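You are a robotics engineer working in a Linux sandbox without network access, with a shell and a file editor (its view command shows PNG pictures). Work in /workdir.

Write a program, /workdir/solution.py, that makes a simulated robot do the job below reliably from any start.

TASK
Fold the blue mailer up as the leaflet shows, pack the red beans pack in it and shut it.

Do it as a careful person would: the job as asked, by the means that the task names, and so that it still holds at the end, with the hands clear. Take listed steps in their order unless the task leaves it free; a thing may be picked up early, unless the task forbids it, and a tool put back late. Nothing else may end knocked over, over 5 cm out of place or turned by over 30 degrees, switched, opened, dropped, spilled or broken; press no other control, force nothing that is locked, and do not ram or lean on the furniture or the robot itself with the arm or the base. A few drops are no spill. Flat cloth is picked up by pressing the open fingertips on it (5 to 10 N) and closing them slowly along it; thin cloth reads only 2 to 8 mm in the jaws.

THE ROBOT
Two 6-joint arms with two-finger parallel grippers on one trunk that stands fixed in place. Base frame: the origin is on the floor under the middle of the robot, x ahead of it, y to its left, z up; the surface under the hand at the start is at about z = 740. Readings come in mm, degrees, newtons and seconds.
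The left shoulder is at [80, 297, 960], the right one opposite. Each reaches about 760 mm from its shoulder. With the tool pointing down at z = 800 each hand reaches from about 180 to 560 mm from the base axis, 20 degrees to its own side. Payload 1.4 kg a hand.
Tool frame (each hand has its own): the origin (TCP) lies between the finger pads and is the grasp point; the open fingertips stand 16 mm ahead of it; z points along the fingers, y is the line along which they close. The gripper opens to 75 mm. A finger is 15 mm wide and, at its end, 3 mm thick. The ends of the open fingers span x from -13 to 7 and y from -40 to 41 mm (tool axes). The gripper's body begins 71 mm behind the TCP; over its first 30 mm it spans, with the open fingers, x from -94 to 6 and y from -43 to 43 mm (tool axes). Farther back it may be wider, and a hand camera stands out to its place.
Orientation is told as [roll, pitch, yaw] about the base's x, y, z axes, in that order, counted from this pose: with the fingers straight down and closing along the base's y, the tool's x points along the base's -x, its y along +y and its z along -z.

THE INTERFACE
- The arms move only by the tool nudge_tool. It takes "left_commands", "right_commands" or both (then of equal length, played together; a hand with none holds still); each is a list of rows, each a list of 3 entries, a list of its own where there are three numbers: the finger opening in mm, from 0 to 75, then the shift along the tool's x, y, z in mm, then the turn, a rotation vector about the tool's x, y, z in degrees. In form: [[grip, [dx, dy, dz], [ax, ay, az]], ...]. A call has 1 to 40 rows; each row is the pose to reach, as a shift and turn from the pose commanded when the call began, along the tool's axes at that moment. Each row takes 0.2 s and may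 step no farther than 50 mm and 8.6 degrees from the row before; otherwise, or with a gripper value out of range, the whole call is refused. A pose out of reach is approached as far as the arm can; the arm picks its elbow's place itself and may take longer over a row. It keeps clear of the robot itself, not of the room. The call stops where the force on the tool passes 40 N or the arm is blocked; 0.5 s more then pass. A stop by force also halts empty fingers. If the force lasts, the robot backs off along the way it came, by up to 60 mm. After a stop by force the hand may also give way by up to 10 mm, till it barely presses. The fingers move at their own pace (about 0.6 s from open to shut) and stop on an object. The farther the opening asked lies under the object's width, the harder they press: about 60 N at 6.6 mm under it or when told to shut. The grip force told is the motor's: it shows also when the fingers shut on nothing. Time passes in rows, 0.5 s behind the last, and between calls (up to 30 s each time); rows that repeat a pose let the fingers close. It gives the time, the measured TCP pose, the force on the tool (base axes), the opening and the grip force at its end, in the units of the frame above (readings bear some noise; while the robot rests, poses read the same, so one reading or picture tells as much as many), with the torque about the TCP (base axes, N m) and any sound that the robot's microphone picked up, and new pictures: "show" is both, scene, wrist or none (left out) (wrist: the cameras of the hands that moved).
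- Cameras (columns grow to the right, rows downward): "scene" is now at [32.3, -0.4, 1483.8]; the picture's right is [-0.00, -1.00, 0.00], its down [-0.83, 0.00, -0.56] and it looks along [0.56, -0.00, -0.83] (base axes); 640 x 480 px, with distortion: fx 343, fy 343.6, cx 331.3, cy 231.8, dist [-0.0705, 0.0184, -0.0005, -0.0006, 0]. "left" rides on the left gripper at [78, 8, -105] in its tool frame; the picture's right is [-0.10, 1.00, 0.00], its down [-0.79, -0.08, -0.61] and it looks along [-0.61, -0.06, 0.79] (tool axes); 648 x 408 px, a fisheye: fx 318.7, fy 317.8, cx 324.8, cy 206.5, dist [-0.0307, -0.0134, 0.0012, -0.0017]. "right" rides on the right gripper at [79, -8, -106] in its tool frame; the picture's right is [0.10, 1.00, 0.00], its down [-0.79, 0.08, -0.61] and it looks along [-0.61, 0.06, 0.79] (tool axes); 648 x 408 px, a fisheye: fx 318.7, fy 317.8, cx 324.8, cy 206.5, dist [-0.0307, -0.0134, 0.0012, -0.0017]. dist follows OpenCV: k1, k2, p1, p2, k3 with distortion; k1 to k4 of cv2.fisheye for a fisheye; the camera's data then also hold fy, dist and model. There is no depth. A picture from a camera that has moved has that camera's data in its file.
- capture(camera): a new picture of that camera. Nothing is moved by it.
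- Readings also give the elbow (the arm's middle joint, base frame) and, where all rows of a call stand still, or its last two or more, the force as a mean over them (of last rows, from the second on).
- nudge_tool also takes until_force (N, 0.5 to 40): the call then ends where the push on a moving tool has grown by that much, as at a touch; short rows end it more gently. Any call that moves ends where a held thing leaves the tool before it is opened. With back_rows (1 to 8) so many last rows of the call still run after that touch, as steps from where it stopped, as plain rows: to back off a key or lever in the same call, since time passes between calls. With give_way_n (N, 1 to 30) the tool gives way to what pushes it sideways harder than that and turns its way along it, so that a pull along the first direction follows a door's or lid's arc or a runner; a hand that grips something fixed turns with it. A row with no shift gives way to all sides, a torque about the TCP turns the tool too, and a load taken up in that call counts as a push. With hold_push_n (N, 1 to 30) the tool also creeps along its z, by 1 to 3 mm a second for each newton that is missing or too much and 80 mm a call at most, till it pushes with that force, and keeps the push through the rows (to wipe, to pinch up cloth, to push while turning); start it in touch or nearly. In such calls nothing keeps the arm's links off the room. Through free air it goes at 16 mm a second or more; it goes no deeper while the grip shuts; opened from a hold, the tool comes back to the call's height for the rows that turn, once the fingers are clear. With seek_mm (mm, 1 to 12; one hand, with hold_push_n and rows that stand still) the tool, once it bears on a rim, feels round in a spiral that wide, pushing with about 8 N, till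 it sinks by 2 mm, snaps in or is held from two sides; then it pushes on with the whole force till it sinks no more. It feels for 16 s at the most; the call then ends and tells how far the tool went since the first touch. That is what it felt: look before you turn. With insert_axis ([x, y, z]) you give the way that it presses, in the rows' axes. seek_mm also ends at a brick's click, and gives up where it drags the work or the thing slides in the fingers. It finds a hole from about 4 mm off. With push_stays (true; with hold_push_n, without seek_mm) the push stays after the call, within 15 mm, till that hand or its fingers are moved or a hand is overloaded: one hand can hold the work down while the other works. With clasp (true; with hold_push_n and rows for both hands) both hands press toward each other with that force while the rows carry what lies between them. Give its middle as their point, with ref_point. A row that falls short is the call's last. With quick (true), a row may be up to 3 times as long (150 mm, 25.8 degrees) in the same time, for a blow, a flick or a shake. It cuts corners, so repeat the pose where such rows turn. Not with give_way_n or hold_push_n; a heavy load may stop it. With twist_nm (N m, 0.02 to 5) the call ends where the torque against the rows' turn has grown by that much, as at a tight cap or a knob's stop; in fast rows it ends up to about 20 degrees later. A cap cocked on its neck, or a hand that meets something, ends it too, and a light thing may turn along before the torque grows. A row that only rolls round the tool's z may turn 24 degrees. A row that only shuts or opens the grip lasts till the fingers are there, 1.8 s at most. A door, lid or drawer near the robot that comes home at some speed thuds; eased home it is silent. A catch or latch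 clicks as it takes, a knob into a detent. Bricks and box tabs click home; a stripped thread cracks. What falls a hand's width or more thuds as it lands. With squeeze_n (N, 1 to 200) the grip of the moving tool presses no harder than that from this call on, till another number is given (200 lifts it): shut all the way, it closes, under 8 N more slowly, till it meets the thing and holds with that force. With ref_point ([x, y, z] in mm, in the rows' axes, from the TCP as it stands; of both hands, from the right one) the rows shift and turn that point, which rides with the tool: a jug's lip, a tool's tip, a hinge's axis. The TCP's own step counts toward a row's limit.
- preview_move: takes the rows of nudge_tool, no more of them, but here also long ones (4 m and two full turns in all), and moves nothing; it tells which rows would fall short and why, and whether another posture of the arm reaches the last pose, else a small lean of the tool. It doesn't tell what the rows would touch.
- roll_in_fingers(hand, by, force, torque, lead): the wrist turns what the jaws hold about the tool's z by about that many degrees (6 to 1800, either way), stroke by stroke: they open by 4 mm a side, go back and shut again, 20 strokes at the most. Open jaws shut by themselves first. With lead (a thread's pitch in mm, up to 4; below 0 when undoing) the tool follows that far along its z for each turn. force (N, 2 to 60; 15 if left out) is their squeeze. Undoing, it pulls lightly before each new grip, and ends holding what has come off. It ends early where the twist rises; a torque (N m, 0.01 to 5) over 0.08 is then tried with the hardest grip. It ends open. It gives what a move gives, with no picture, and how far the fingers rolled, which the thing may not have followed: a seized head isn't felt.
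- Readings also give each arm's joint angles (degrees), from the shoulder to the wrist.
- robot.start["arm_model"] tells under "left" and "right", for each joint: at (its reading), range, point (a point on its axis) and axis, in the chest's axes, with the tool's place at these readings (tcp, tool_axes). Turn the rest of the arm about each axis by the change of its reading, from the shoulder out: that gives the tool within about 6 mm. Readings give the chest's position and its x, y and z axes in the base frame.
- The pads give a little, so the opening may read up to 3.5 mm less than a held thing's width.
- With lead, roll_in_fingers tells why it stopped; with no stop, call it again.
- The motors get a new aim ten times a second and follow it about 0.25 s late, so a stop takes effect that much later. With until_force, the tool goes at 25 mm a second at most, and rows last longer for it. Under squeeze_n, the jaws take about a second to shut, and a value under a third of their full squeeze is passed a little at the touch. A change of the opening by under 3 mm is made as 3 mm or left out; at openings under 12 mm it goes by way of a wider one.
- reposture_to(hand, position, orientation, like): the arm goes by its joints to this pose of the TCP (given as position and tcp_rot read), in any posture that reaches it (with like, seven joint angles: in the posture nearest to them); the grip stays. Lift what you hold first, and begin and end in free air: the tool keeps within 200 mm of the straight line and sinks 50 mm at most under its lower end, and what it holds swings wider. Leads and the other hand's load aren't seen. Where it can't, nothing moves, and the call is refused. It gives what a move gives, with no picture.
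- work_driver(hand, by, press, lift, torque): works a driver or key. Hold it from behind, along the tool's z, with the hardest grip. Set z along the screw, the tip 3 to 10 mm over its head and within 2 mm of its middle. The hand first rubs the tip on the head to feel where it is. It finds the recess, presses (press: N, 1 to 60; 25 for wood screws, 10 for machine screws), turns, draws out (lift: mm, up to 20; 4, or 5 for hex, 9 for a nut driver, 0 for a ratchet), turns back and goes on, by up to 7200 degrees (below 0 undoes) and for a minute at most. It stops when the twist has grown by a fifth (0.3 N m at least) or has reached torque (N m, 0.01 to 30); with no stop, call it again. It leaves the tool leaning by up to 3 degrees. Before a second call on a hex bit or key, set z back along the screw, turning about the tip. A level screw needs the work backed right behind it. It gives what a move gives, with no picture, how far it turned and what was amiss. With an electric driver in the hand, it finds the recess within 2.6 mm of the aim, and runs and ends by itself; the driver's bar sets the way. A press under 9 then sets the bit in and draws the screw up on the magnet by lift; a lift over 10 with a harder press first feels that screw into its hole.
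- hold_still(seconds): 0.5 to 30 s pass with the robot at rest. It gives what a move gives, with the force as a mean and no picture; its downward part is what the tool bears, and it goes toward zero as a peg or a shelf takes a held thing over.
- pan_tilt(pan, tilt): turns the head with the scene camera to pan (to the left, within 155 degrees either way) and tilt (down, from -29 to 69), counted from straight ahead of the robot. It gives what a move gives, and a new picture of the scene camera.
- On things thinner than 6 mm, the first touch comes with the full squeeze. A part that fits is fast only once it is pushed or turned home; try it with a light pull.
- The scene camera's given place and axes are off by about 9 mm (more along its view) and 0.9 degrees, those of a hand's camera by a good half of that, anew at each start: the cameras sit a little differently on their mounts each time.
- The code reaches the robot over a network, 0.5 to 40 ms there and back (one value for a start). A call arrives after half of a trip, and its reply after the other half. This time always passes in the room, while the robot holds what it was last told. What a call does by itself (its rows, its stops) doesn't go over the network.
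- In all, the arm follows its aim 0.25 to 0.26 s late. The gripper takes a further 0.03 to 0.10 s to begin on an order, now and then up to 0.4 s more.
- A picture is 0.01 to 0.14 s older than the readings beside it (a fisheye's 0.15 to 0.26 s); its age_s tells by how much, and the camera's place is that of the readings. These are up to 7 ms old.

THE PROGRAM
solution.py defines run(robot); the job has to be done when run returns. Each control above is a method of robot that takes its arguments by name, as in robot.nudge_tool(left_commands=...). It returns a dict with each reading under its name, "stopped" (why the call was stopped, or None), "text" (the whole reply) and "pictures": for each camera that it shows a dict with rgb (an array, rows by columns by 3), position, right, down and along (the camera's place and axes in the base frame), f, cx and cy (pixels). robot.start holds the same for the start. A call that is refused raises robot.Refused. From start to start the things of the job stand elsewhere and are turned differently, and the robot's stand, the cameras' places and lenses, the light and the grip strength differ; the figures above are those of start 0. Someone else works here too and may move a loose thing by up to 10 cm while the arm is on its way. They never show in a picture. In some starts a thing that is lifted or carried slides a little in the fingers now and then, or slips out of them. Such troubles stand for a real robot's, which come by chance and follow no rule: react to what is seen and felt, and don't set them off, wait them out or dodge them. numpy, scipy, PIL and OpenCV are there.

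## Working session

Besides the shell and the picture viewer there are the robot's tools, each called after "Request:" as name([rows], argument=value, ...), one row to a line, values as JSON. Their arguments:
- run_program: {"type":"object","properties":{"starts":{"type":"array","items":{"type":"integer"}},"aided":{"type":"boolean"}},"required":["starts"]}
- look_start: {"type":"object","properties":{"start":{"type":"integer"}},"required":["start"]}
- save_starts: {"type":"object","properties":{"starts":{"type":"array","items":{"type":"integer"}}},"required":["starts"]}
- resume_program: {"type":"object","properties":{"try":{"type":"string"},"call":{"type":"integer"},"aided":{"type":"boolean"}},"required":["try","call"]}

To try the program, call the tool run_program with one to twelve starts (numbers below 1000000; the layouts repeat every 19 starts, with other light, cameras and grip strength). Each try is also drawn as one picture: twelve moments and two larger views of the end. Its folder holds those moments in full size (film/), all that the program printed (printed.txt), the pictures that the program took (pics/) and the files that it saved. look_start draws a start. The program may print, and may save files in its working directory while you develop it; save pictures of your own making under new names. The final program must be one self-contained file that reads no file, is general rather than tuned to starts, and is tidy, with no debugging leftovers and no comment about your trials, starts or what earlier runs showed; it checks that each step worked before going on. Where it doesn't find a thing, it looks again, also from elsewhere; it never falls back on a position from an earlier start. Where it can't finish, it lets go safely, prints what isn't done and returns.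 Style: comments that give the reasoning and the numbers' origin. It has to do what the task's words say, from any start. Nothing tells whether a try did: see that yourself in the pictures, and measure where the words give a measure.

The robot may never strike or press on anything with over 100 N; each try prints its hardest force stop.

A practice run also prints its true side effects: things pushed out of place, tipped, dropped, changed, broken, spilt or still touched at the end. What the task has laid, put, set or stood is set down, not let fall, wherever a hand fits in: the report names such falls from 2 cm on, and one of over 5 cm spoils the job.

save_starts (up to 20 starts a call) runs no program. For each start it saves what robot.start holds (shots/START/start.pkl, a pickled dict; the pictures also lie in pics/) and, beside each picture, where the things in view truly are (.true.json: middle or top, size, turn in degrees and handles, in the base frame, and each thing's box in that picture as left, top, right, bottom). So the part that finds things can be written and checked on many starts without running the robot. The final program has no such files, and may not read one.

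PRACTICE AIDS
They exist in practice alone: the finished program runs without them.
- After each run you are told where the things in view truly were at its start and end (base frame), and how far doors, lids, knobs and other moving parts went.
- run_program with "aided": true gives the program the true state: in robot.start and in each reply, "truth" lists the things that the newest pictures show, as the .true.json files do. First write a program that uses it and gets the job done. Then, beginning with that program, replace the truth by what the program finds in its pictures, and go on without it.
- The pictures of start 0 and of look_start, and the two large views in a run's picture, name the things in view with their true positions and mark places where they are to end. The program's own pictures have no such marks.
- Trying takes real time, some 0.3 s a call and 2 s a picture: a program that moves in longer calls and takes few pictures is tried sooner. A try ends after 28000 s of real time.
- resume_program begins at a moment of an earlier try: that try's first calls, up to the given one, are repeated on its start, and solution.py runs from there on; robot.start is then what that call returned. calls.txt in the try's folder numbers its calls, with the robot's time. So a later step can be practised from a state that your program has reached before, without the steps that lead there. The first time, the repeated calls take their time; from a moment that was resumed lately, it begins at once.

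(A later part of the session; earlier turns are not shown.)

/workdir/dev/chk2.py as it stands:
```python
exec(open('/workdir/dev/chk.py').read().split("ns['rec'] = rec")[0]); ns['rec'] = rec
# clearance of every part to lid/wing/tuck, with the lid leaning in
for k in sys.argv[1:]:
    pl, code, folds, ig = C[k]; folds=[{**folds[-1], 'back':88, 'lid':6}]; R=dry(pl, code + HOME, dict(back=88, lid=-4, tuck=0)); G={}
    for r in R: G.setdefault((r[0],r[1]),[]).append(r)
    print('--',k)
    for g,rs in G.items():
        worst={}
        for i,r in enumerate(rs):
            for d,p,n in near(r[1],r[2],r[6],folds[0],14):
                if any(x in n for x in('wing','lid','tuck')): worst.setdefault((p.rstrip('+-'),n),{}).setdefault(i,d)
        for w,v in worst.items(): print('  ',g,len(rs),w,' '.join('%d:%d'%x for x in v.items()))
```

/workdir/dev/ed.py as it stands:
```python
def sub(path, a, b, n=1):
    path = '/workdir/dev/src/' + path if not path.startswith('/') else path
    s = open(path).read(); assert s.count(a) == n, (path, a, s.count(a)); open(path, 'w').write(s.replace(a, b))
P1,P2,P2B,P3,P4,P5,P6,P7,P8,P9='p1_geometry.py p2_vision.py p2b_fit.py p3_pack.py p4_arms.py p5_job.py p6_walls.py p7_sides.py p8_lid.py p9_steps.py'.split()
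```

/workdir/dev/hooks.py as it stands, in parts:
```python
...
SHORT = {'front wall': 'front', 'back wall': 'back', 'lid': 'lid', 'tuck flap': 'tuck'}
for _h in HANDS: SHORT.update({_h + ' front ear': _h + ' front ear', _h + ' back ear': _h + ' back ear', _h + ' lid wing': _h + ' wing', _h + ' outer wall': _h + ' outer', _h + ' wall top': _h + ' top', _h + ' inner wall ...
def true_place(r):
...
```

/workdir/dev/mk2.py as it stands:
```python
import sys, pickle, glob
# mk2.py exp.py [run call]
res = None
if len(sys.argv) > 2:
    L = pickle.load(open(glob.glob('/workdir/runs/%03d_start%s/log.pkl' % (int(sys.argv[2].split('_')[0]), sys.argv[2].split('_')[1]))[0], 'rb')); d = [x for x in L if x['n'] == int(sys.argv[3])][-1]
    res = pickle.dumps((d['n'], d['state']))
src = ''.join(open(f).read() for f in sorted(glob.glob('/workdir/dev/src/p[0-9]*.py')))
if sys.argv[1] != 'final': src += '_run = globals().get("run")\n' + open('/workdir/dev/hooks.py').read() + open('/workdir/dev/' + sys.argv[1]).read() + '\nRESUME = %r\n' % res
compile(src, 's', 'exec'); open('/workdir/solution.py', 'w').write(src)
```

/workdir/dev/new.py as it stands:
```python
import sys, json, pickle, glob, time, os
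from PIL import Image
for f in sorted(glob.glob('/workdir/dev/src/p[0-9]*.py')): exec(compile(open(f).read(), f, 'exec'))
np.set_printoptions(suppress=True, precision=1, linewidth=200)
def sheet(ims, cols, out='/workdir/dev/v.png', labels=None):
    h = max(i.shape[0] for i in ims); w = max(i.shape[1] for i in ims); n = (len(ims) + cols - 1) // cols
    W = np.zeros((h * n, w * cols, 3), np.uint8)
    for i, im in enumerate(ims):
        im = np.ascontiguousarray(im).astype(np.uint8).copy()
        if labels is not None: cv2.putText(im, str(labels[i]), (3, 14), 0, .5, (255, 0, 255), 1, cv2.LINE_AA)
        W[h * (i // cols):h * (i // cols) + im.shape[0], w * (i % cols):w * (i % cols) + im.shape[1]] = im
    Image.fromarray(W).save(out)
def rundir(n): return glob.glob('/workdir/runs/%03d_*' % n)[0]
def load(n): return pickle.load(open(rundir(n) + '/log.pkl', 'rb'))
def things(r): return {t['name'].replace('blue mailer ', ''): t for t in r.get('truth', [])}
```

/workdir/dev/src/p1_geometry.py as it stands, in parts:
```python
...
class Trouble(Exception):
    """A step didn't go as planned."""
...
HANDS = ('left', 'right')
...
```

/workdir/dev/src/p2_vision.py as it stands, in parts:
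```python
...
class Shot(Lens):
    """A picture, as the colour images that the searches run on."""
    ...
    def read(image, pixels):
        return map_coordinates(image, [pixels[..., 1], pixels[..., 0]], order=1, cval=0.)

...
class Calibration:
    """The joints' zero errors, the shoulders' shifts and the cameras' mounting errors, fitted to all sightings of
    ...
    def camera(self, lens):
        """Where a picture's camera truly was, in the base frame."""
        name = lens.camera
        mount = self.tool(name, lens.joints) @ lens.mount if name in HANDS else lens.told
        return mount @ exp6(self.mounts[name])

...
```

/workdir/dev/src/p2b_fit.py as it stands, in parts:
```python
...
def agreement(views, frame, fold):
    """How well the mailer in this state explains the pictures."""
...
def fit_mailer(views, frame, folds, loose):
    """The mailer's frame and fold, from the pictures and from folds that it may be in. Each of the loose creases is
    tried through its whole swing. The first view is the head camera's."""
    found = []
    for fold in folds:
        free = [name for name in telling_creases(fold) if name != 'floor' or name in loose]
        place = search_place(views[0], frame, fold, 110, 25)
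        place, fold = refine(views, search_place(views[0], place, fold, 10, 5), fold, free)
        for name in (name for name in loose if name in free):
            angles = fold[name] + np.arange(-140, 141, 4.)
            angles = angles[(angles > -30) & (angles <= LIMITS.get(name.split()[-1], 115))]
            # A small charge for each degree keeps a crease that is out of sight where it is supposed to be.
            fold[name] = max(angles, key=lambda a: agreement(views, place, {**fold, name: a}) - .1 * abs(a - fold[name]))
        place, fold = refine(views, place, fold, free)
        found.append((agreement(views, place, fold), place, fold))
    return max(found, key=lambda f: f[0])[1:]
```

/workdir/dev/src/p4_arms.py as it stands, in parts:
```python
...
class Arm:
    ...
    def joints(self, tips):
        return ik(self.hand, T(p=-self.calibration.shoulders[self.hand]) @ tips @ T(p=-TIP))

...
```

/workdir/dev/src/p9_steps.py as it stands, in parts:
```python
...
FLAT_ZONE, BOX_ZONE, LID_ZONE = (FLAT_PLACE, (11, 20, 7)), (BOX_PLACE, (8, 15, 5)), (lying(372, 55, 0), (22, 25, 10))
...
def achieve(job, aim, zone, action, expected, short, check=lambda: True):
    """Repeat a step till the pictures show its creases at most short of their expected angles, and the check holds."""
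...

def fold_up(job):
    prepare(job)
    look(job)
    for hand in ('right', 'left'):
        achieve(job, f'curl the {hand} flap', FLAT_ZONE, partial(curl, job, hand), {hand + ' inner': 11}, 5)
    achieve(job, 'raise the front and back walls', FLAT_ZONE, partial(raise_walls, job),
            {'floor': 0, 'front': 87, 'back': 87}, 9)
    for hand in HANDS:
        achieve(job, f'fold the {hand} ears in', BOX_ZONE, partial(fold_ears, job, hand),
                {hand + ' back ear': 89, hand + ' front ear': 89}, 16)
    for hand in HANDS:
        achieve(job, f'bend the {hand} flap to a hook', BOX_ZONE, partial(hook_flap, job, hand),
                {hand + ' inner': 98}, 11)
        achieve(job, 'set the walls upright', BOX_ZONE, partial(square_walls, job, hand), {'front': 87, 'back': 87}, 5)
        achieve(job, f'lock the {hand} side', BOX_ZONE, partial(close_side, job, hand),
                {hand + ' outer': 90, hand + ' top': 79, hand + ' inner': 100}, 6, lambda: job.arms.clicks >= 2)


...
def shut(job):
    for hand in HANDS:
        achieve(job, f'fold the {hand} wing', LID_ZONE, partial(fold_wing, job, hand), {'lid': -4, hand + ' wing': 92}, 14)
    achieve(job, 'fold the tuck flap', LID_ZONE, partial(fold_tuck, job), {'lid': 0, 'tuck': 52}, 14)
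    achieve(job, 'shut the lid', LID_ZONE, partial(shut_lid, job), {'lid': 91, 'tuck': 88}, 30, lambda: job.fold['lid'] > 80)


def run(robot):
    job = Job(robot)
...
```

```bash
cd /workdir/dev && ls -t | head -50; du -sh /workdir/runs; df -h /workdir | tail -1; cat src/p2_vision.py
```

```text
cals.py
e1.py
src_bak_082
lags.py
v.png
chk2.py
x5.py
lk.py
src_bak_081
sm.sh
hooks.py
t9.py
c1.txt
c2.txt
cals.pkl
ed.py
t8.py
chkw.py
src
dry3.py
t7.py
x0.py
src_bak_079
t6.py
t5.py
t4.py
t3.py
t2.py
fitlib.py
set.pkl
mkset.py
chk.py
t1.py
eopt.py
felt.py
x2.py
chkp.py
hopt.py
clr.py
pics.py
recal.py
cal2.py
caldata.pkl
t.py
x4.py
lays.txt
x3.py
mk2.py
tr.sh
4.0G	/workdir/runs
/dev/vda        252G  5.6G   76G   7% /
# -------------------------------------------------------------------------------------------------------------- vision

def blank_map(cell=.25):
    """The flat blank as an image that holds each panel's number, -1 beside it. Gives a function that reads it."""
    corner, image = np.array([-125., -235.]), np.full((int(410 / cell), int(470 / cell)), -1, np.int8)
    for i, (*_, outline) in enumerate(PANELS.values()):
        cv2.fillPoly(image, [np.round((outline - corner) / cell).astype(np.int32)[:, ::-1].copy()], i)

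    def panel_at(x, y):
        return image[np.clip((x - corner[0]) / cell + .5, 0, image.shape[0] - 1).astype(int),
                     np.clip((y - corner[1]) / cell + .5, 0, image.shape[1] - 1).astype(int)]
    return panel_at


panel_at = blank_map()


def edge_samples(spacing=5.):
    """Points along every panel's border in the flat blank: their panel, place and outward direction."""
    rows = []
    for i, (*_, outline) in enumerate(PANELS.values()):
        corners = np.array(outline, float)
        for a, b in zip(corners, np.roll(corners, -1, 0)):
            out = unit(b - a)[::-1] * (1, -1)
            out *= -1 if panel_at(*(a + b) / 2 + out) == i else 1
            count = int((np.linalg.norm(b - a) - 2) / spacing + .5)
            rows += [(i, *(a + (b - a) * (k + .5) / count), MID, *out, 0) for k in range(count)]
    rows = np.array(rows)
    return rows[:, 0].astype(int), rows[:, 1:4], rows[:, 4:]


EDGE_PANEL, EDGE_POINT, EDGE_OUT = edge_samples()
EDGE_CUT = panel_at(*(EDGE_POINT + EDGE_OUT).T[:2]) < 0  # the others are creases
FACE_POINT = np.array([(x, y, MID) for x in np.arange(-112., 275, 12) for y in np.arange(-222., 223, 12)
                       if panel_at(x, y) >= 0])
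FACE_PANEL = panel_at(*FACE_POINT.T[:2]).astype(int)


def stacked_frames(fold):
    return np.array(list(panel_frames(fold).values()))


def folded(frames, panels, points):
    """Where points of the flat blank come to lie."""
    return np.einsum('nij,nj->ni', frames[panels, :3, :3], points) + frames[panels, :3, 3]


def card_hit(frames, origin, directions):
    """For each panel and ray, how far the ray goes till it meets the panel (inf where it passes by)."""
    start = np.einsum('pij,pi->pj', frames[:, :3, :3], origin - frames[:, :3, 3])[..., None]
    d = frames[:, :3, :3].transpose(0, 2, 1) @ directions.T
    t = (MID - start[:, 2]) / (d[:, 2] + 1e-9)
    met = panel_at(start[:, 0] + t * d[:, 0], start[:, 1] + t * d[:, 1]) == np.arange(len(frames))[:, None]
    return np.where(met & (t > 0), t, np.inf)


class Lens:
    """A camera as it stood for a picture: its optics, and its place as told."""

    def __init__(self, camera, picture, reading):
        self.camera = camera
        self.focal, self.centre = np.array([picture['f'], picture['fy']]), np.array([picture['cx'], picture['cy']])
        self.dist, self.fisheye = np.array(picture['dist'], float), picture['model'] == 'fisheye'
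        u, _, v = np.linalg.svd(np.c_[picture['right'], picture['down'], picture['along']])
        self.told = T(u @ v, picture['position'])
        if camera in HANDS:
            tool = tool_pose(reading, camera)
            self.joints, self.mount = ik(camera, tool), inv(tool) @ self.told
            self.opening = reading[camera + '_opening']

    def project(self, points):
        """Pixels of points that are given in the camera's frame."""
        k, xy = self.dist, points[..., :2]
        if self.fisheye:
            r = np.linalg.norm(xy, axis=-1, keepdims=True) + 1e-9
            t = np.arctan2(r, points[..., 2:])
            t2 = np.minimum(t * t, 2.2)
            xy = xy * t / r * (1 + t2 * (k[0] + t2 * (k[1] + t2 * (k[2] + t2 * k[3]))))
        else:
            xy = xy / np.maximum(points[..., 2:], 1.)
            r2 = np.minimum((xy * xy).sum(-1, keepdims=True), 3.)
            skew = k[[3, 2]]
            xy = xy * (1 + r2 * (k[0] + r2 * (k[1] + r2 * k[4])) + 2 * (xy @ skew)[..., None]) + r2 * skew
        return self.centre + self.focal * xy


class Shot(Lens):
    """A picture, as the colour images that the searches run on."""

    def __init__(self, camera, picture, reading):
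        super().__init__(camera, picture, reading)
        self.lens = Lens(camera, picture, reading)  # all that is worth keeping of it; the images are large
        self.rgb = cv2.GaussianBlur(picture['rgb'].astype(np.float32), (0, 0), .7)
        self.red, _, blue = cv2.split(self.rgb)
        self.cool = blue - self.red  # high on the card, low on wood
        self.blueness = self.cool / (blue + self.red + 25)  # the same, whatever the light
        # Blue speaks for the card and light things against it; the black hands may hide it, so they count for nothing.
        self.card = np.clip((self.blueness - .1) / .12, 0, 1)
        self.light = ((self.blueness < .07) & (self.red > 80)).astype(np.float32)
        # A cut edge is a thin brown line in the blue. Wider gaps than the card is thick are something else.
        self.slack = 4 if camera in HANDS else 2  # pixels by which a model's edge may miss and still count
        smooth, disc = cv2.GaussianBlur(self.blueness, (0, 0), self.slack / 4), np.ones((2 * self.slack + 3,) * 2, np.uint8)
        closed = cv2.morphologyEx(smooth, cv2.MORPH_CLOSE, disc)
        self.line = (closed - smooth) * (closed > .2)
        self.near_line = cv2.dilate(np.clip(self.line / .05 - 1, 0, 1), np.ones((self.slack + 1,) * 2, np.uint8))

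    @staticmethod
    def read(image, pixels):
        return map_coordinates(image, [pixels[..., 1], pixels[..., 0]], order=1, cval=0.)

    def from_above(self, image, camera, height, xs, ys):
        """An image resampled on a level grid in the base frame."""
        x, y = np.meshgrid(xs, ys, indexing='ij')
        pixels = self.project(app(inv(camera), np.stack([x, y, 0 * x + height], -1))).astype(np.float32)
        return cv2.remap(image.astype(np.float32), pixels[..., 0], pixels[..., 1], cv2.INTER_LINEAR)

    def find_outline(self, pixels, normals, reach):
        """Search along the normals for steps from the card to something light. Gives the offsets and which hold."""
        steps = np.arange(-reach - 3, reach + 3.1, .5)
        line = pixels[:, None] + steps[:, None] * normals[:, None]
        blueness, cool, red = (self.read(image, line) for image in (self.blueness, self.cool, self.red))
        # The black fingers aren't blue either, but they are as dark in red as the card is.
        fits = (blueness[:, :-12] > .15) & (blueness[:, 12:] < .07) & (red[:, 12:] > np.maximum(red[:, :-12] + 35, 80))
        drop = (cool[:, 4:-8] - cool[:, 8:-4]) * fits
        return peaks(drop, cool[:, 5:-7] - cool[:, 7:-5], steps[6:-6], 10)

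    def find_cut(self, pixels, normals, reach):
        """The same for cut edges that are seen against the card."""
        steps = np.arange(-reach - 1, reach + 1.1, .5)
        line = self.read(self.line, pixels[:, None] + steps[:, None] * normals[:, None])
        return peaks(line, line, steps, .07)

    def outline_marks(self, pixels, normals):
        """For each point of a supposed outline, how far the picture speaks for it and how far against."""
        inner, outer = pixels - self.slack * normals, pixels + self.slack * normals
        return (self.read(self.card, inner) * self.read(self.light, outer),
                self.read(self.light, inner) + self.read(self.card, outer))


def peaks(strength, sharp, steps, least):
    """For each row the offset of its strongest (and of equal ones the nearest) peak, and whether it is strong."""
    best = np.argmax(strength * (1 - .3 * abs(steps) / steps[-1]), 1)
    near = np.clip(best[:, None] + np.arange(-4, 5), 0, len(steps) - 1)
    weight = np.maximum(np.take_along_axis(sharp, near, 1), 0) ** 2 + 1e-9
    return (weight * steps[near]).sum(1) / weight.sum(1), strength[np.arange(len(best)), best] > least


def edge_points(shot, camera, frames, inner=False):
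    """The edge samples that a camera (pose in the mailer's frame) sees on the mailer's outline, and with inner also
    the cut edges that it sees against the card: their panels, places in the flat blank, pixels, outward normals in
    the picture, and whether they are on the outline."""
    M, eye = frames[EDGE_PANEL], camera[:3, 3]
    out, face = np.einsum('nij,nj->ni', M[:, :3, :3], EDGE_OUT), M[:, :3, 2]
    middle = folded(frames, EDGE_PANEL, EDGE_POINT)
    distance = np.linalg.norm(eye - middle, axis=1)
    sight, along = unit(eye - middle), np.cross(out, face)
    facing, away = (sight * out).sum(1), unit(np.cross(sight, along))
    away *= np.sign((away * out).sum(1))[:, None]
    # The blue ends at the outer face's edge; where the dark cut shows there, it ends about in the middle of that.
    lift = np.sign((away * face).sum(1)) * np.where(EDGE_CUT & (facing > 0), 0, MID)
    points = middle + lift[:, None] * face
    usable = abs((sight * along).sum(1)) < .95
    outline = usable.copy()
    for beside in (1., 4., 4 + 3.5 * distance[:, None] / shot.focal[0]):  # the last: room for some pixels of table
        outline[outline] = np.isinf(card_hit(frames, eye, unit(middle + beside * away - eye)[outline])).all(0)
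    keep = usable & EDGE_CUT & ~outline & (facing > .3) & inner
    keep[keep] = (card_hit(frames, eye, -sight[keep]) > distance[keep] - 4).all(0)
    keep |= outline
    pixels, ahead, outside = shot.project(app(inv(camera), [points[keep] + d for d in (0, along[keep], away[keep])]))
    normals = unit(ahead - pixels)[:, ::-1] * (1, -1)
    normals *= np.sign(((outside - pixels) * normals).sum(1))[:, None]
    return EDGE_PANEL[keep], EDGE_POINT[keep] + lift[keep, None] * (0, 0, 1), pixels, normals, outline[keep]


def robust_step(misfit, size, scale, prior, gone=0.):
    """One reweighted Gauss-Newton step from zero for misfit(x), whose outliers beyond scale count little. The prior
    (an information matrix) holds it near where it began, which is gone behind."""
    e = misfit(np.zeros(size))
    J = np.stack([(misfit(.01 * d) - e) / .01 for d in np.eye(size)], 1)
    weight = 1 / (1 + (e / scale) ** 2)
    information = J.T @ (J * weight[:, None])
    return -np.linalg.solve(information + prior, J.T @ (weight * e) + (prior * gone).sum(1)), information, e


def aim_camera(shot, camera, span):
    """Turn a camera (pose in the flat blank's frame) by up to span degrees till the outline lies on the picture's."""
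    card, table = (cv2.GaussianBlur(image, (0, 0), 3) for image in (shot.card, shot.light))
    turns = np.arange(-span, span + .1)
    grid = np.stack(np.meshgrid(turns, turns), -1).reshape(-1, 2)
    shifts = np.radians(grid[:, None]) * shot.focal
    _, points, _, normals, _ = edge_points(shot, camera, stacked_frames({}))
    found = []
    for roll in turns[::2]:
        rolled = camera @ T(rz(roll))
        pixels = shot.project(app(inv(rolled), points[::2])) + shifts
        score = (shot.read(card, pixels - 6 * normals[::2]) * shot.read(table, pixels + 6 * normals[::2])).sum(1)
        u, v = grid[score.argmax()]
        found.append((score.max(), rolled @ exp6(np.array([0, 0, 0, v, -u, 0]))))
    return max(found, key=lambda f: f[0])[1]


def locate_camera(shot, camera, reaches):
    """Fit a camera's pose in the flat blank's frame to the outline. Gives it with its covariance, or None."""
    for reach in reaches:
        _, points, pixels, normals, _ = edge_points(shot, camera, stacked_frames({}))
        offsets, found = shot.find_outline(pixels, normals, reach)
        if found.sum() < 40:
            return None
        points, pixels, normals, offsets = points[found], pixels[found], normals[found], offsets[found]
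        for _ in range(4):
            step, information, e = robust_step(
                lambda x: ((shot.project(app(inv(camera @ exp6(x)), points)) - pixels) * normals).sum(1) - offsets,
                6, reach / 4, 1e-3 * np.eye(6))
            camera = camera @ exp6(step)
    if (abs(e) < 1).sum() < max(40, .7 * len(e)):
        return None
    # Neighbouring samples share their errors, so each counts as a whole pixel uncertain.
    return camera, np.linalg.inv(information + 1e-3 * np.eye(6))


def match_shape(evidence, outlines, turns, cell):
    """The place (row, column, turn) where a flat shape covers the most evidence, and the share that it covers."""
    half = int(max(np.hypot(*np.transpose(o)).max() for o in outlines) / cell) + 2
    padded = cv2.copyMakeBorder(evidence, half, half, half, half, cv2.BORDER_CONSTANT, value=0)
    best = (-np.inf, None)
    for turn in turns:
        shape = np.zeros((2 * half + 1, 2 * half + 1), np.float32)
        for outline in outlines:
            corners = (np.array(outline) @ rz(turn)[:2, :2].T / cell + half)[:, ::-1]
            cv2.fillPoly(shape, [np.round(corners * 8).astype(np.int32)], 1., shift=3)
        _, score, _, (column, row) = cv2.minMaxLoc(cv2.matchTemplate(padded, shape / shape.sum(), cv2.TM_CCORR))
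        best = max(best, (score, (row, column, turn)))
    return best[1], best[0]


def find_blank(shot, camera):
    """The flat blank's rough pose from one picture, or None."""
    cell = 5.
    xs, ys = np.arange(50, 850, cell), np.arange(-400, 700, cell)
    (row, column, turn), share = match_shape(shot.from_above(shot.card - shot.light, camera, TABLE + CARD, xs, ys),
                                             [p[3] for p in PANELS.values()], range(-180, 180, 3), cell)
    return lying(xs[row], ys[column], turn) if share > .45 else None


FINGER_END = np.array([5.5, 2, 15.5])  # the corner of a fingertip that stands out in its camera's picture


def find_fingertips(shot):
    """Where the two open fingers end in their hand's picture: the points in the tool's frame and their pixels."""
    found = []
    for side in (1, -1):
        point = (FINGER_END + (0, shot.opening / 2, 0)) * (1, side, 1)
        corner = np.round(shot.project(app(inv(shot.mount), point))) - 40
        steps = np.arange(0, 80, .25)
        light = shot.read(shot.rgb.max(2), corner + np.stack(np.meshgrid(steps, steps), -1))
        black = np.percentile(light[-20:], 5)
        level = black + 25
        for _ in range(2):  # the second time halfway between the finger and what lies behind its end
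            _, labels = cv2.connectedComponents((light < level).astype(np.uint8))
            finger = labels == np.bincount(labels[-1], minlength=2)[1:].argmax() + 1
            rows, columns = np.nonzero(finger)
            if len(rows) == 0 or rows[0] < 20:
                break
            column = columns[rows < rows[0] + 12].mean()
            level = (black + np.median(light[rows[0] - 20:rows[0] - 10, int(column)])) / 2
        else:
            if level > black + 22 and 12 < finger[rows[0] + 20].sum() < 48:  # clear against it, and as slim as it is
                found.append((point, corner + np.array([column, rows[0]]) / 4))
    return found


class Calibration:
    """The joints' zero errors, the shoulders' shifts and the cameras' mounting errors, fitted to all sightings of
    the flat blank."""

    # Expected sizes of the errors, from the robot's description.
    JOINT_ERROR, SHOULDER_ERROR = np.array([1., 1, 1.5, 2.5, 2.5, 2.5]), np.full(3, 15.)
    MOUNT_ERROR = {'left': np.repeat([3., .35], 3), 'right': np.repeat([3., .35], 3), 'scene': np.array([5, 5, 12, .6, .6, .6])}
    TIP_ERROR, WORKING = 3., np.array([20, 30, 110, 40, 90, 0.])  # the fingertips' error in a working posture
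    SCATTER = np.repeat([.7, .15], 3)  # what these errors don't explain of a camera's pose: play, sag and blur

    def __init__(self):
        self.joints = {hand: np.zeros(6) for hand in HANDS}
        self.shoulders = {hand: np.zeros(3) for hand in HANDS}
        self.mounts = {camera: np.zeros(6) for camera in self.MOUNT_ERROR}
        self.places = []  # the blank's x, y and yaw, each time that it lay elsewhere
        self.sightings, self.fingertips = [], []

    def tool(self, hand, joints):
        """Where a hand truly is at these readings of its joints."""
        return T(p=self.shoulders[hand]) @ fk(hand, joints + self.joints[hand])

    def camera(self, lens):
        """Where a picture's camera truly was, in the base frame."""
        name = lens.camera
        mount = self.tool(name, lens.joints) @ lens.mount if name in HANDS else lens.told
        return mount @ exp6(self.mounts[name])

    def blank(self):
        return lying(*self.places[-1])

    def add(self, shot):
        """Take in a picture of the blank at its latest place. Tells whether the outline was found in it."""
        camera = inv(self.blank()) @ self.camera(shot)
        known = sum(s[0].camera == shot.camera for s in self.sightings) >= 3
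        if shot.camera in HANDS:
            self.fingertips += [(shot.lens, *tip) for tip in find_fingertips(shot)]
            found = locate_camera(shot, aim_camera(shot, camera, 3 if known else 8), (20, 10, 5, 3, 2))
        else:
            found = locate_camera(shot, camera, (8, 4, 2, 2))
        if found is None:
            return False
        camera, covariance = found
        weights = np.linalg.cholesky(np.linalg.inv(covariance + np.diag(self.SCATTER ** 2))).T
        self.sightings.append((shot.lens, len(self.places) - 1, inv(camera), weights))
        self.solve()
        return True

    def solve(self):
        parts = [*self.joints.values(), *self.shoulders.values(), *self.mounts.values(), *self.places]
        sizes = np.concatenate([self.JOINT_ERROR] * 2 + [self.SHOULDER_ERROR] * 2 + list(self.MOUNT_ERROR.values()))
        start = np.concatenate(parts)

        def misfit(x):
            for part, values in zip(parts, np.split(x, np.cumsum([len(p) for p in parts]))):
                part[:] = values
            seen = [weights @ log6(back @ inv(lying(*self.places[i])) @ self.camera(lens))
                    for lens, i, back, weights in self.sightings]
            seen += [lens.project(app(inv(lens.mount @ exp6(self.mounts[lens.camera])), point)) - pixel
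                     for lens, point, pixel in self.fingertips]
            seen += [(self.tool(hand, self.WORKING) - fk(hand, self.WORKING))[:3, 3] / self.TIP_ERROR for hand in HANDS]
            return np.concatenate(seen + [x[:len(sizes)] / sizes, (x - start)[len(sizes):] / 100])

        misfit(least_squares(misfit, start, loss='soft_l1', f_scale=2., max_nfev=12).x)
```

```bash
cd /workdir/dev && cat fitlib.py | cut -c1-200; cat t9.py | cut -c1-200
```

```text
exec(open('/workdir/dev/new.py').read())
SET = pickle.load(open('/workdir/dev/set.pkl', 'rb'))
def case(i):
    o = SET[i]; d = o['d']; s = d['state']; c = Calibration(); c.joints.update(s['joints']); c.shoulders.update(s['shoulders']); c.mounts.update(s['mounts'])
    shots = [Shot(k, {**p, 'rgb': cv2.imdecode(p['rgb'], 1)}, d) for k, p in d['pictures'].items()]
    return shots, c, s['job']['D'] @ lying(*o['place']), o['fold'], s['job']['frame']
def crop(shot, im):
    return cv2.resize(im[110:314, 190:514], None, fx=2, fy=2, interpolation=cv2.INTER_CUBIC) if shot.camera == 'scene' else im
exec(open('/workdir/dev/dry3.py').read())
ns['rec']=rec
LE = one('left', front_ear=88, back_ear=88); RE = one('right', front_ear=88, back_ear=88); RL = one('right', outer=90, top=80, inner=99)
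folds=[{**LE,**RE,'front':89,'back':89,'lid':6},{**LE,**RE,**RL,'front':86,'back':86,'lid':0}]
r=dry((379,55,0),'hold_floor(job,"right", 25); stand_flap(job,"left"); lock_flap(job,"left")')
L=[x for x in r if x[0].startswith('withdraw')][0][4]
r=dry((379,55,0),'hold_floor(job,"left", 25); stand_flap(job,"right"); lock_flap(job,"right")')
R=[x for x in r if x[0].startswith('withdraw')][0][4]
out=[]
for x,y,lx,ly,turn in [(-14,55,-9,20,90),(-12,42,-9,29,90)]+[(x,y,lx,ly,t) for x in (-14,-8,-2) for y,ly in ((55,20),(49,25),(43,29)) for lx in (-12,-8,-4,0) for t in (90,)]:
    w=job.at('right',(x,y,5),turn,(lx,ly)); a=job.arms.arm['right']; c=fk('right',a.bent(w))
    wl=job.at('left',(x,y,5),turn,(lx,ly)); cl=fk('left',job.arms.arm['left'].bent(wl))
    cl_=sorted((round(d),k,n) for f in folds for d,k,n in near('right',w,job.frame,f,15) if n!='floor')
    print(x,y,lx,ly,iksep(*L,c,0),iksep(cl,0,*R),cl_[:3])
```

```bash
cd /workdir/dev && cat > t10.py <<'E'
exec(open('/workdir/dev/new.py').read())
import glob,sys
SH = {'outer':' outer wall','top':' wall top','inner':' inner wall'}
for f in sorted(glob.glob('/workdir/runs/08[013]_start*/log.pkl')):
    L=pickle.load(open(f,'rb')); tr={}; out=[]
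    for i,d in enumerate(L[:-1]):
        for t in d.get('truth',[]):
            if 'now' in t: tr[t['name'].replace('blue mailer ','')]=t['now']
        if len(d['pictures'])<3 or 'look' not in d['tag']: continue
        s=L[i+1]['state']; fold=s['job']['fold']; frame=s['job']['frame']
        hs=[h for h in HANDS if tr.get(h+' outer wall',0)>20]
        if not hs: continue
        c=Calibration(); c.joints.update(s['joints']); c.shoulders.update(s['shoulders']); c.mounts.update(s['mounts'])
        shots=[Shot(k,{**p,'rgb':cv2.imdecode(p['rgb'],1)},d) for k,p in d['pictures'].items()]; views=[(x,c.camera(x)) for x in shots]
        for h in hs:
            lock=agreement(views,frame,{**fold,h+' outer':90,h+' top':79,h+' inner':100})
            op=max((agreement(views,frame,{**fold,h+' outer':a,h+' top':25,h+' inner':87}),a) for a in range(0,71,7))
            t=tr[h+' outer wall']; out.append('%s%s%.0f'%(h[0],'' if t>80 else '[OPEN %d/%d]'%(t,op[1]),lock-op[0]))
    print(f.split('/')[-2],' '.join(out),flush=True)
E
OMP_NUM_THREADS=1 timeout 570 python3 t10.py
```

```text
080_start11 l165 l161 l163 l158 r169 l164 r175 l168 r169 l154 r177 l153 r157 l153 r146
080_start3 l161 l154 l160 l154 r167 l148 r168 l155 r161 l143 r175 l146 r165 l147 r163 l160 r175
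080_start7 l166 l156 l154 r160 l152 r174 l164 r173 l140 r167 l143 r159 l148 r160
080_start8 l[OPEN 50/49]-76 l[OPEN 50/49]-72 l[OPEN 50/49]-102 l[OPEN 51/49]-95 l[OPEN 51/49]-76 l[OPEN 51/49]-98 l[OPEN 51/49]-109 l[OPEN 51/49]-124 l[OPEN 51/49]-160 l[OPEN 51/49]-100 l[OPEN 51/49]-122
081_start19 l[OPEN 51/56]-100 l[OPEN 51/56]-159 l[OPEN 51/56]-130 l149 l151 l139 r157 l146 r172 l151 r163 l129 r173 l128 r157 l130 r145
081_start20 l144 l143 l145 r145 l142 r158 l148 r157 l140 r171 l138 r151 l140 r147
081_start23 l162 l156 l151 r164 l155 r160 l159 r163 l139 r165 l143 r144 l146 r150
081_start24 l161 l151 l148 l142 r[OPEN 51/56]-88 l90 r[OPEN 51/56]-67
081_start25 l160 l159 l157 r158 l150 r158 l145 r161 l145 r170 l144 r147 l145 r146
081_start27 l155 l155 l151 r151 l154 r162 l158 r173 l143 r177 l145 r165 l146 r153
081_start29 l158 l162 l157 r160 l155 r164 l165 r172 l142 r172 l150 r160 l151 r153
081_start32 l161 l162 l157 r172 l159 r181 l164 r171 l152 r179 l151 r164 l149 r156
081_start36 l159 l160 l158 r159 l147 r162 l147 r158 l147 r166 l140 r145 l146 r150
081_start37 l169 l158 l160 r167 l162 r175 l171 r170 l149 r176 l147 r161 l151 r157
083_start203 l163 l158 l156 l160 r[OPEN 37/35]-131 l153 r[OPEN 37/35]-130 l155 r[OPEN 37/35]-136 l144 r168 l146 r165 l153 r170 l141 r177 l137 r165 l140 r146
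083_start208 l166 l163 l159 r152 l163 r160 l164 r163 l149 r175 l148 r160 l149 r154
083_start210 l166 l161 l159 r137 l159 r137 l162 r159 l152 r163 l148 r153 l155 r143
```

```bash
cd /workdir/dev && cat > e2.py <<'E'
from ed import *
sub(P2B, '''        for name in (name for name in loose if name in free):
''', '''        for hand in (hand for hand in HANDS if fold[hand + ' top'] > 45):  # a side that isn't locked springs open
            sprung = [{**fold, hand + ' outer': angle, hand + ' top': 25, hand + ' inner': 87} for angle in range(0, 71, 7)]
            fold = max([fold] + sprung, key=partial(agreement, views, place))
        for name in (name for name in loose if name in free):
''')
sub(P9, '''        achieve(job, f'lock the {hand} side', BOX_ZONE, partial(close_side, job, hand),
                {hand + ' outer': 90, hand + ' top': 79, hand + ' inner': 100}, 6, lambda: job.arms.clicks >= 2)
''', '''        lock_side(job, hand)
    lock_side(job, 'left')  # in case the work on the other side has sprung it
''')
sub(P9, '''def fold_up(job):
''', '''def lock_side(job, hand):
    achieve(job, f'lock the {hand} side', BOX_ZONE, partial(close_side, job, hand),
            {hand + ' outer': 90, hand + ' top': 79, hand + ' inner': 100}, 6, lambda: job.arms.clicks >= 2)


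def fold_up(job):
''')
sub(P9, '''lambda: job.fold['lid'] > 80)
''', '''lambda: job.fold['lid'] > 80)
    if min(job.fold[hand + ' top'] for hand in HANDS) < 45:
        raise Trouble('a side has sprung open')
''')
E
PYTHONPATH=. python3 e2.py && python3 mk2.py x0.py && OMP_NUM_THREADS=1 timeout 500 python3 chk2.py standL standR | cut -c1-200
```

```text
-- standL
   ('press_down:57', 'right') 18 ('j5', 'tuck') 7:12 8:8 9:8 10:8 11:8 12:8 13:8 14:8 15:8 16:8 17:8
   ('stand_flap:127', 'left') 17 ('base', 'left wing') 15:3 16:0
   ('stand_flap:127', 'left') 17 ('plate', 'left wing') 15:14 16:7
   ('stand_flap:127', 'left') 17 ('fing', 'left wing') 16:9
   ('stand_flap:129', 'left') 4 ('base', 'left wing') 0:4 1:10 2:9 3:9
   ('stand_flap:129', 'left') 4 ('plate', 'left wing') 0:7 1:10 2:9 3:9
   ('stand_flap:130', 'left') 3 ('base', 'left wing') 0:3 1:3 2:3
   ('stand_flap:130', 'left') 3 ('plate', 'left wing') 0:3 1:3 2:3
   ('stand_flap:131', 'left') 10 ('base', 'left wing') 0:3 1:2 2:-2 3:-4 4:-3 5:-2 6:-1 7:0 8:3 9:6
   ('stand_flap:131', 'left') 10 ('plate', 'left wing') 0:3 1:2 2:-1 3:0 4:0 5:1 6:4 7:11
   ('stand_flap:134', 'left') 3 ('base', 'left wing') 0:0 1:-2 2:2
   ('stand_flap:134', 'left') 3 ('plate', 'left wing') 0:7 1:2 2:9
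   ('stand_flap:137', 'left') 13 ('base', 'left wing') 0:7 1:12 4:12 5:9 6:9 7:11 8:12 9:9 10:7 11:3 12:-2
   ('stand_flap:137', 'left') 13 ('fing', 'left wing') 5:12 6:13 9:13 10:12 11:9 12:9
   ('stand_flap:137', 'left') 13 ('base', 'lid') 10:8 11:-1 12:-3
   ('stand_flap:137', 'left') 13 ('base', 'tuck') 10:10 11:-7 12:-6
   ('stand_flap:137', 'left') 13 ('fing', 'tuck') 10:11 11:7 12:7
   ('stand_flap:137', 'left') 13 ('fing', 'lid') 10:12 11:7 12:7
   ('stand_flap:137', 'left') 13 ('plate', 'tuck') 11:8 12:-3
   ('stand_flap:137', 'left') 13 ('plate', 'left wing') 11:12 12:7
   ('stand_flap:137', 'left') 13 ('plate', 'lid') 12:6
   ('withdraw:63', 'left') 32 ('base', 'tuck') 0:-6 1:-6 2:-6 3:-6 4:-6 5:-6 6:-6 7:1
   ('withdraw:63', 'left') 32 ('base', 'lid') 0:-3 1:-3 2:-3 3:-3 4:-3 5:-3 6:-3
   ('withdraw:63', 'left') 32 ('plate', 'tuck') 0:-3 1:-3 2:-3 3:-3 4:-3 5:-3 6:-3 7:4
   ('withdraw:63', 'left') 32 ('base', 'left wing') 0:-2 1:-2 2:-2 3:-2 4:-2 5:-2 6:-2
   ('withdraw:63', 'left') 32 ('plate', 'lid') 0:6 1:6 2:6 3:6 4:6 5:6 6:6
   ('withdraw:63', 'left') 32 ('fing', 'lid') 0:7 1:7 2:7 3:7 4:7 5:7 6:7
   ('withdraw:63', 'left') 32 ('fing', 'tuck') 0:7 1:7 2:7 3:7 4:7 5:7 6:7
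   ('withdraw:63', 'left') 32 ('plate', 'left wing') 0:7 1:7 2:7 3:7 4:7 5:7 6:7
   ('withdraw:63', 'left') 32 ('fing', 'left wing') 0:9 1:9 2:9 3:9 4:9 5:9 6:9
   ('withdraw:63', 'right') 32 ('j5', 'tuck') 0:8 1:8 2:8 3:8 4:8 5:8 6:8 7:9 8:8 9:8 10:8 11:8 12:8 13:8 14:8 15:8 16:8 17:8 18:8 19:8 20:8 21:8 22:8 23:12
-- standR
   ('press_down:57', 'left') 18 ('j5', 'tuck') 7:10 8:4 9:3 10:4 11:4 12:4 13:4 14:4 15:4 16:4 17:4
   ('stand_flap:127', 'right') 17 ('base', 'right wing') 15:3 16:0
   ('stand_flap:127', 'right') 17 ('plate', 'right wing') 15:14 16:7
   ('stand_flap:127', 'right') 17 ('fing', 'right wing') 16:9
   ('stand_flap:129', 'right') 4 ('base', 'right wing') 0:4 1:10 2:9 3:9
   ('stand_flap:129', 'right') 4 ('plate', 'right wing') 0:7 1:10 2:9 3:9
   ('stand_flap:130', 'right') 3 ('base', 'right wing') 0:3 1:3 2:3
   ('stand_flap:130', 'right') 3 ('plate', 'right wing') 0:3 1:3 2:3
   ('stand_flap:131', 'right') 10 ('base', 'right wing') 0:3 1:2 2:-2 3:-4 4:-2 5:-1 6:0 7:1 8:3 9:6
   ('stand_flap:131', 'right') 10 ('plate', 'right wing') 0:3 1:2 2:-1 3:0 4:0 5:1 6:4 7:11
   ('stand_flap:134', 'right') 3 ('base', 'right wing') 0:0 1:-2 2:2
   ('stand_flap:134', 'right') 3 ('plate', 'right wing') 0:7 1:2 2:9
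   ('stand_flap:137', 'right') 13 ('base', 'right wing') 0:7 1:12 4:12 5:9 6:9 7:11 8:12 9:9 10:7 11:3 12:-2
   ('stand_flap:137', 'right') 13 ('fing', 'right wing') 5:12 6:13 9:13 10:12 11:9 12:9
   ('stand_flap:137', 'right') 13 ('base', 'lid') 10:8 11:-1 12:-3
   ('stand_flap:137', 'right') 13 ('base', 'tuck') 10:10 11:-7 12:-6
   ('stand_flap:137', 'right') 13 ('fing', 'tuck') 10:11 11:7 12:7
   ('stand_flap:137', 'right') 13 ('fing', 'lid') 10:12 11:7 12:7
   ('stand_flap:137', 'right') 13 ('plate', 'tuck') 11:8 12:-3
   ('stand_flap:137', 'right') 13 ('plate', 'right wing') 11:12 12:7
   ('stand_flap:137', 'right') 13 ('plate', 'lid') 12:6
   ('withdraw:63', 'left') 32 ('j5', 'tuck') 0:4 1:4 2:4 3:4 4:4 5:4 6:4 7:4 8:4 9:4 10:4 11:4 12:4 13:4 14:4 15:4 16:4 17:4 18:4 19:3 20:3 21:3 22:4 23:10
   ('withdraw:63', 'right') 32 ('base', 'tuck') 0:-6 1:-6 2:-6 3:-6 4:-6 5:-6 6:-6 7:1
   ('withdraw:63', 'right') 32 ('base', 'lid') 0:-3 1:-3 2:-3 3:-3 4:-3 5:-3 6:-3
   ('withdraw:63', 'right') 32 ('plate', 'tuck') 0:-3 1:-3 2:-3 3:-3 4:-3 5:-3 6:-3 7:4
   ('withdraw:63', 'right') 32 ('base', 'right wing') 0:-2 1:-2 2:-2 3:-2 4:-2 5:-2 6:-2
   ('withdraw:63', 'right') 32 ('plate', 'lid') 0:6 1:6 2:6 3:6 4:6 5:6 6:6
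   ('withdraw:63', 'right') 32 ('fing', 'lid') 0:7 1:7 2:7 3:7 4:7 5:7 6:7
   ('withdraw:63', 'right') 32 ('fing', 'tuck') 0:7 1:7 2:7 3:7 4:7 5:7 6:7
   ('withdraw:63', 'right') 32 ('plate', 'right wing') 0:7 1:7 2:7 3:7 4:7 5:7 6:7
   ('withdraw:63', 'right') 32 ('fing', 'right wing') 0:9 1:9 2:9 3:9 4:9 5:9 6:9
```

Request:
run_program(starts=[212,213,214,215,216,217,218,219,220,221,222,223], aided=true)

```text
start 212: the program ran to its end; ended at 719 s after 255 calls; force stops 0; side effects: none; picture: runs/085_start212/film.png
truly, at the start (base frame, mm): blue mailer middle [418.0, 151.0, 741.0], turned -91.0 degrees; red beans pack middle [624.0, -118.0, 758.0], turned -4.0 degrees; blue mailer inside top [422.0, 151.0, 743.0], turned -91.0 degrees; toothpick cup middle [402.0, -421.0, 774.0], turned -90.0 degrees; carrying knob middle [382.0, -341.0, 755.0], turned -90.0 degrees; blue mailer front wall middle [333.0, 152.0, 741.0], turned to 0.0 degrees (shut 90.0, open 0.0); cayenne shaker middle [472.0, -351.0, 774.0], turned -90.0 degrees; salt shaker middle [532.0, -421.0, 774.0], turned -90.0 degrees; blue mailer left front ear middle [336.0, 270.0, 741.0], turned to -0.0 degrees (shut 90.0, open 0.0); blue mailer right front ear middle [333.0, 33.0, 741.0], turned to -0.0 degrees (shut 90.0, open 0.0); blue mailer left outer wall middle [420.0, 281.0, 741.0], turned to -0.0 degrees (shut 90.0, open 0.0); blue mailer right outer wall middle [417.0, 21.0, 741.0], turned to -0.0 degrees (shut 90.0, open 0.0); blue mailer left wall top middle [420.0, 316.0, 741.0], turned to 0.0 degrees (shut 90.0, open 0.0); blue mailer back wall middle [504.0, 150.0, 741.0], turned to -0.0 degrees (shut 90.0, open 0.0); blue mailer right wall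 top middle [417.0, -14.0, 741.0], turned to 0.0 degrees (shut 90.0, open 0.0); blue mailer left inner wall middle [420.0, 350.0, 741.0], turned to 0.0 degrees (shut 90.0, open 0.0)
truly, at the end (base frame, mm): blue mailer right wall top middle [370.0, -44.0, 805.0], turned to 78.7 degrees (shut 90.0, open 0.0); blue mailer left wall top middle [371.0, 146.0, 805.0], turned to 79.1 degrees (shut 90.0, open 0.0); blue mailer right outer wall middle [370.0, -48.0, 773.0], turned to 89.7 degrees (shut 90.0, open 0.0); blue mailer right inner wall middle [370.0, -40.0, 775.0], turned to 100.5 degrees (shut 90.0, open 0.0); blue mailer left outer wall middle [371.0, 149.0, 773.0], turned to 89.7 degrees (shut 90.0, open 0.0); blue mailer right lid wing middle [371.0, -34.0, 779.0], turned to 94.1 degrees (shut 90.0, open 0.0); blue mailer left inner wall middle [371.0, 142.0, 775.0], turned to 100.2 degrees (shut 90.0, open 0.0); blue mailer lid middle [371.0, 51.0, 802.0], turned to 91.5 degrees (shut 90.0, open 0.0); blue mailer front wall middle [316.0, 51.0, 773.0], turned to 89.3 degrees (shut 90.0, open 0.0); blue mailer tuck flap middle [319.0, 51.0, 772.0], turned to 88.1 degrees (shut 90.0, open 0.0); blue mailer back wall middle [424.0, 51.0, 773.0], turned to 91.1 degrees (shut 90.0, open 0.0); carrying knob middle [382.0, -341.0, 755.0], turned -90.0 degrees; cayenne shaker middle [472.0, -351.0, 774.0], turned -90.0 degrees; toothpick cup middle [402.0, -421.0, 774.0], turned -90.0 degrees; salt shaker middle [532.0, -421.0, 774.0], turned -90.0 degrees
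truly, parts that move: blue mailer front wall turns from 90 (shut) to 0 (open) degrees: 0 at the start, 0 to 142.6 on the way, 89.3 at the end; blue mailer left front ear turns from 90 (shut) to 0 (open) degrees: -0 at the start, -12.9 to 149.3 on the way, 90 at the end; blue mailer right front ear turns from 90 (shut) to 0 (open) degrees: -0 at the start, -12.9 to 149.1 on the way, 89.5 at the end; blue mailer left outer wall turns from 90 (shut) to 0 (open) degrees: -0 at the start, -0.1 to 90.5 on the way, 89.7 at the end; blue mailer right outer wall turns from 90 (shut) to 0 (open) degrees: -0 at the start, -0 to 90.5 on the way, 89.7 at the end; blue mailer left wall top turns from 90 (shut) to 0 (open) degrees: 0 at the start, 0 to 80.4 on the way, 79.1 at the end; blue mailer back wall turns from 90 (shut) to 0 (open) degrees: -0 at the start, -0 to 148.6 on the way, 91.1 at the end; blue mailer right wall top turns from 90 (shut) to 0 (open) degrees: 0 at the start, 0 to 80.2 on the way, 78.7 at the end
The mailer is folded, packed and shut.
real 1344

start 213: the program ran to its end; ended at 722 s after 256 calls; force stops 0; side effects: none; picture: runs/085_start213/film.png
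truly, at the start (base frame, mm): blue mailer middle [366.0, 226.0, 741.0], turned -106.0 degrees; red beans pack middle [355.0, -133.0, 758.0], turned 52.0 degrees; blue mailer inside top [370.0, 225.0, 743.0], turned -106.0 degrees; blue mailer left front ear middle [317.0, 364.0, 741.0], turned to -0.0 degrees (shut 90.0, open 0.0); blue mailer front wall middle [284.0, 250.0, 741.0], turned to 0.0 degrees (shut 90.0, open 0.0); blue mailer left outer wall middle [401.0, 352.0, 741.0], turned to -0.0 degrees (shut 90.0, open 0.0); blue mailer right inner wall middle [312.0, 35.0, 741.0], turned to 0.0 degrees (shut 90.0, open 0.0); blue mailer left wall top middle [411.0, 385.0, 741.0], turned to 0.0 degrees (shut 90.0, open 0.0); blue mailer right wall top middle [321.0, 68.0, 741.0], turned to 0.0 degrees (shut 90.0, open 0.0); blue mailer left inner wall middle [420.0, 418.0, 741.0], turned to 0.0 degrees (shut 90.0, open 0.0); blue mailer right outer wall middle [330.0, 101.0, 741.0], turned to -0.0 degrees (shut 90.0, open 0.0); blue mailer right front ear middle [253.0, 135.0, 741.0], turned to -0.0 degrees (shut 90.0, open 0.0); blue mailer left back ear middle [479.0, 318.0, 741.0], turned to 0.0 degrees (shut 90.0, open 0.0); blue mailer right back ear middle [414.0, 89.0, 741.0], turned to 0.0 degrees (shut 90.0, open 0.0); blue mailer back wall middle [448.0, 203.0, 741.0], turned to -0.0 degrees (shut 90.0, open 0.0); blue mailer right lid wing middle [499.0, 74.0, 741.0], turned to 0.0 degrees (shut 90.0, open 0.0)
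truly, at the end (base frame, mm): blue mailer right wall top middle [372.0, -37.0, 805.0], turned to 78.8 degrees (shut 90.0, open 0.0); blue mailer left wall top middle [370.0, 153.0, 805.0], turned to 78.8 degrees (shut 90.0, open 0.0); blue mailer right outer wall middle [372.0, -41.0, 773.0], turned to 89.7 degrees (shut 90.0, open 0.0); blue mailer left outer wall middle [370.0, 156.0, 773.0], turned to 89.7 degrees (shut 90.0, open 0.0); blue mailer right inner wall middle [372.0, -34.0, 775.0], turned to 100.4 degrees (shut 90.0, open 0.0); blue mailer left inner wall middle [370.0, 149.0, 775.0], turned to 100.4 degrees (shut 90.0, open 0.0); blue mailer lid middle [371.0, 58.0, 802.0], turned to 91.5 degrees (shut 90.0, open 0.0); blue mailer front wall middle [316.0, 57.0, 773.0], turned to 89.3 degrees (shut 90.0, open 0.0); blue mailer tuck flap middle [319.0, 57.0, 772.0], turned to 88.1 degrees (shut 90.0, open 0.0); blue mailer back wall middle [424.0, 58.0, 773.0], turned to 91.0 degrees (shut 90.0, open 0.0); carrying knob middle [332.0, -341.0, 755.0], turned -90.0 degrees; cayenne shaker middle [422.0, -351.0, 774.0], turned -90.0 degrees; toothpick cup middle [352.0, -421.0, 774.0], turned -90.0 degrees; salt shaker middle [482.0, -421.0, 774.0], turned -90.0 degrees; leaflet middle [745.0, 299.0, 873.0], turned -85.0 degrees
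truly, parts that move: blue mailer left front ear turns from 90 (shut) to 0 (open) degrees: -0 at the start, -11.4 to 153.4 on the way, 89.5 at the end; blue mailer front wall turns from 90 (shut) to 0 (open) degrees: 0 at the start, 0 to 141.9 on the way, 89.3 at the end; blue mailer left outer wall turns from 90 (shut) to 0 (open) degrees: -0 at the start, -0.1 to 90.4 on the way, 89.7 at the end; blue mailer right inner wall turns from 90 (shut) to 0 (open) degrees: 0 at the start, 0 to 154.2 on the way, 100.4 at the end; blue mailer left wall top turns from 90 (shut) to 0 (open) degrees: 0 at the start, 0 to 80.3 on the way, 78.8 at the end; blue mailer right wall top turns from 90 (shut) to 0 (open) degrees: 0 at the start, 0 to 80.3 on the way, 78.8 at the end; blue mailer left inner wall turns from 90 (shut) to 0 (open) degrees: 0 at the start, 0 to 154.2 on the way, 100.4 at the end; blue mailer right outer wall turns from 90 (shut) to 0 (open) degrees: -0 at the start, -0 to 90.5 on the way, 89.7 at the end
The mailer is folded, packed and shut.
real 1325

start 214: the program ran to its end; ended at 841 s after 313 calls; force stops 1, the hardest at 40 N; side effects: none; picture: runs/085_start214/film.png
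truly, at the start (base frame, mm): blue mailer middle [416.0, 208.0, 741.0], turned -59.0 degrees; red beans pack middle [451.0, -107.0, 758.0], turned 145.0 degrees; blue mailer inside top [419.0, 210.0, 743.0], turned -59.0 degrees; toothpick cup middle [402.0, -421.0, 774.0], turned -90.0 degrees; carrying knob middle [382.0, -341.0, 755.0], turned -90.0 degrees; blue mailer left front ear middle [283.0, 267.0, 741.0], turned to -0.0 degrees (shut 90.0, open 0.0); blue mailer left outer wall middle [349.0, 320.0, 741.0], turned to -0.0 degrees (shut 90.0, open 0.0); blue mailer front wall middle [343.0, 164.0, 741.0], turned to 0.0 degrees (shut 90.0, open 0.0); cayenne shaker middle [472.0, -351.0, 774.0], turned -90.0 degrees; blue mailer left wall top middle [332.0, 350.0, 741.0], turned to 0.0 degrees (shut 90.0, open 0.0); blue mailer left inner wall middle [314.0, 379.0, 741.0], turned to 0.0 degrees (shut 90.0, open 0.0); blue mailer left back ear middle [427.0, 353.0, 741.0], turned to 0.0 degrees (shut 90.0, open 0.0); salt shaker middle [532.0, -421.0, 774.0], turned -90.0 degrees; blue mailer back wall middle [489.0, 252.0, 741.0], turned to -0.0 degrees (shut 90.0, open 0.0); blue mailer right front ear middle [404.0, 63.0, 741.0], turned to -0.0 degrees (shut 90.0, open 0.0); blue mailer right outer wall middle [482.0, 96.0, 741.0], turned to -0.0 degrees (shut 90.0, open 0.0)
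truly, at the end (base frame, mm): blue mailer left wall top middle [376.0, 147.0, 805.0], turned to 80.4 degrees (shut 90.0, open 0.0); blue mailer right wall top middle [377.0, -43.0, 805.0], turned to 78.7 degrees (shut 90.0, open 0.0); blue mailer left outer wall middle [376.0, 151.0, 773.0], turned to 89.6 degrees (shut 90.0, open 0.0); blue mailer right outer wall middle [377.0, -46.0, 773.0], turned to 89.7 degrees (shut 90.0, open 0.0); blue mailer left inner wall middle [376.0, 143.0, 775.0], turned to 98.8 degrees (shut 90.0, open 0.0); blue mailer left lid wing middle [377.0, 137.0, 779.0], turned to 95.1 degrees (shut 90.0, open 0.0); blue mailer right inner wall middle [377.0, -39.0, 775.0], turned to 100.5 degrees (shut 90.0, open 0.0); blue mailer lid middle [376.0, 52.0, 802.0], turned to 91.4 degrees (shut 90.0, open 0.0); blue mailer front wall middle [322.0, 52.0, 773.0], turned to 89.3 degrees (shut 90.0, open 0.0); blue mailer tuck flap middle [325.0, 52.0, 772.0], turned to 88.2 degrees (shut 90.0, open 0.0); blue mailer back wall middle [430.0, 52.0, 773.0], turned to 91.1 degrees (shut 90.0, open 0.0); carrying knob middle [382.0, -341.0, 755.0], turned -90.0 degrees; cayenne shaker middle [472.0, -351.0, 774.0], turned -90.0 degrees; toothpick cup middle [402.0, -421.0, 774.0], turned -90.0 degrees; salt shaker middle [532.0, -421.0, 774.0], turned -90.0 degrees
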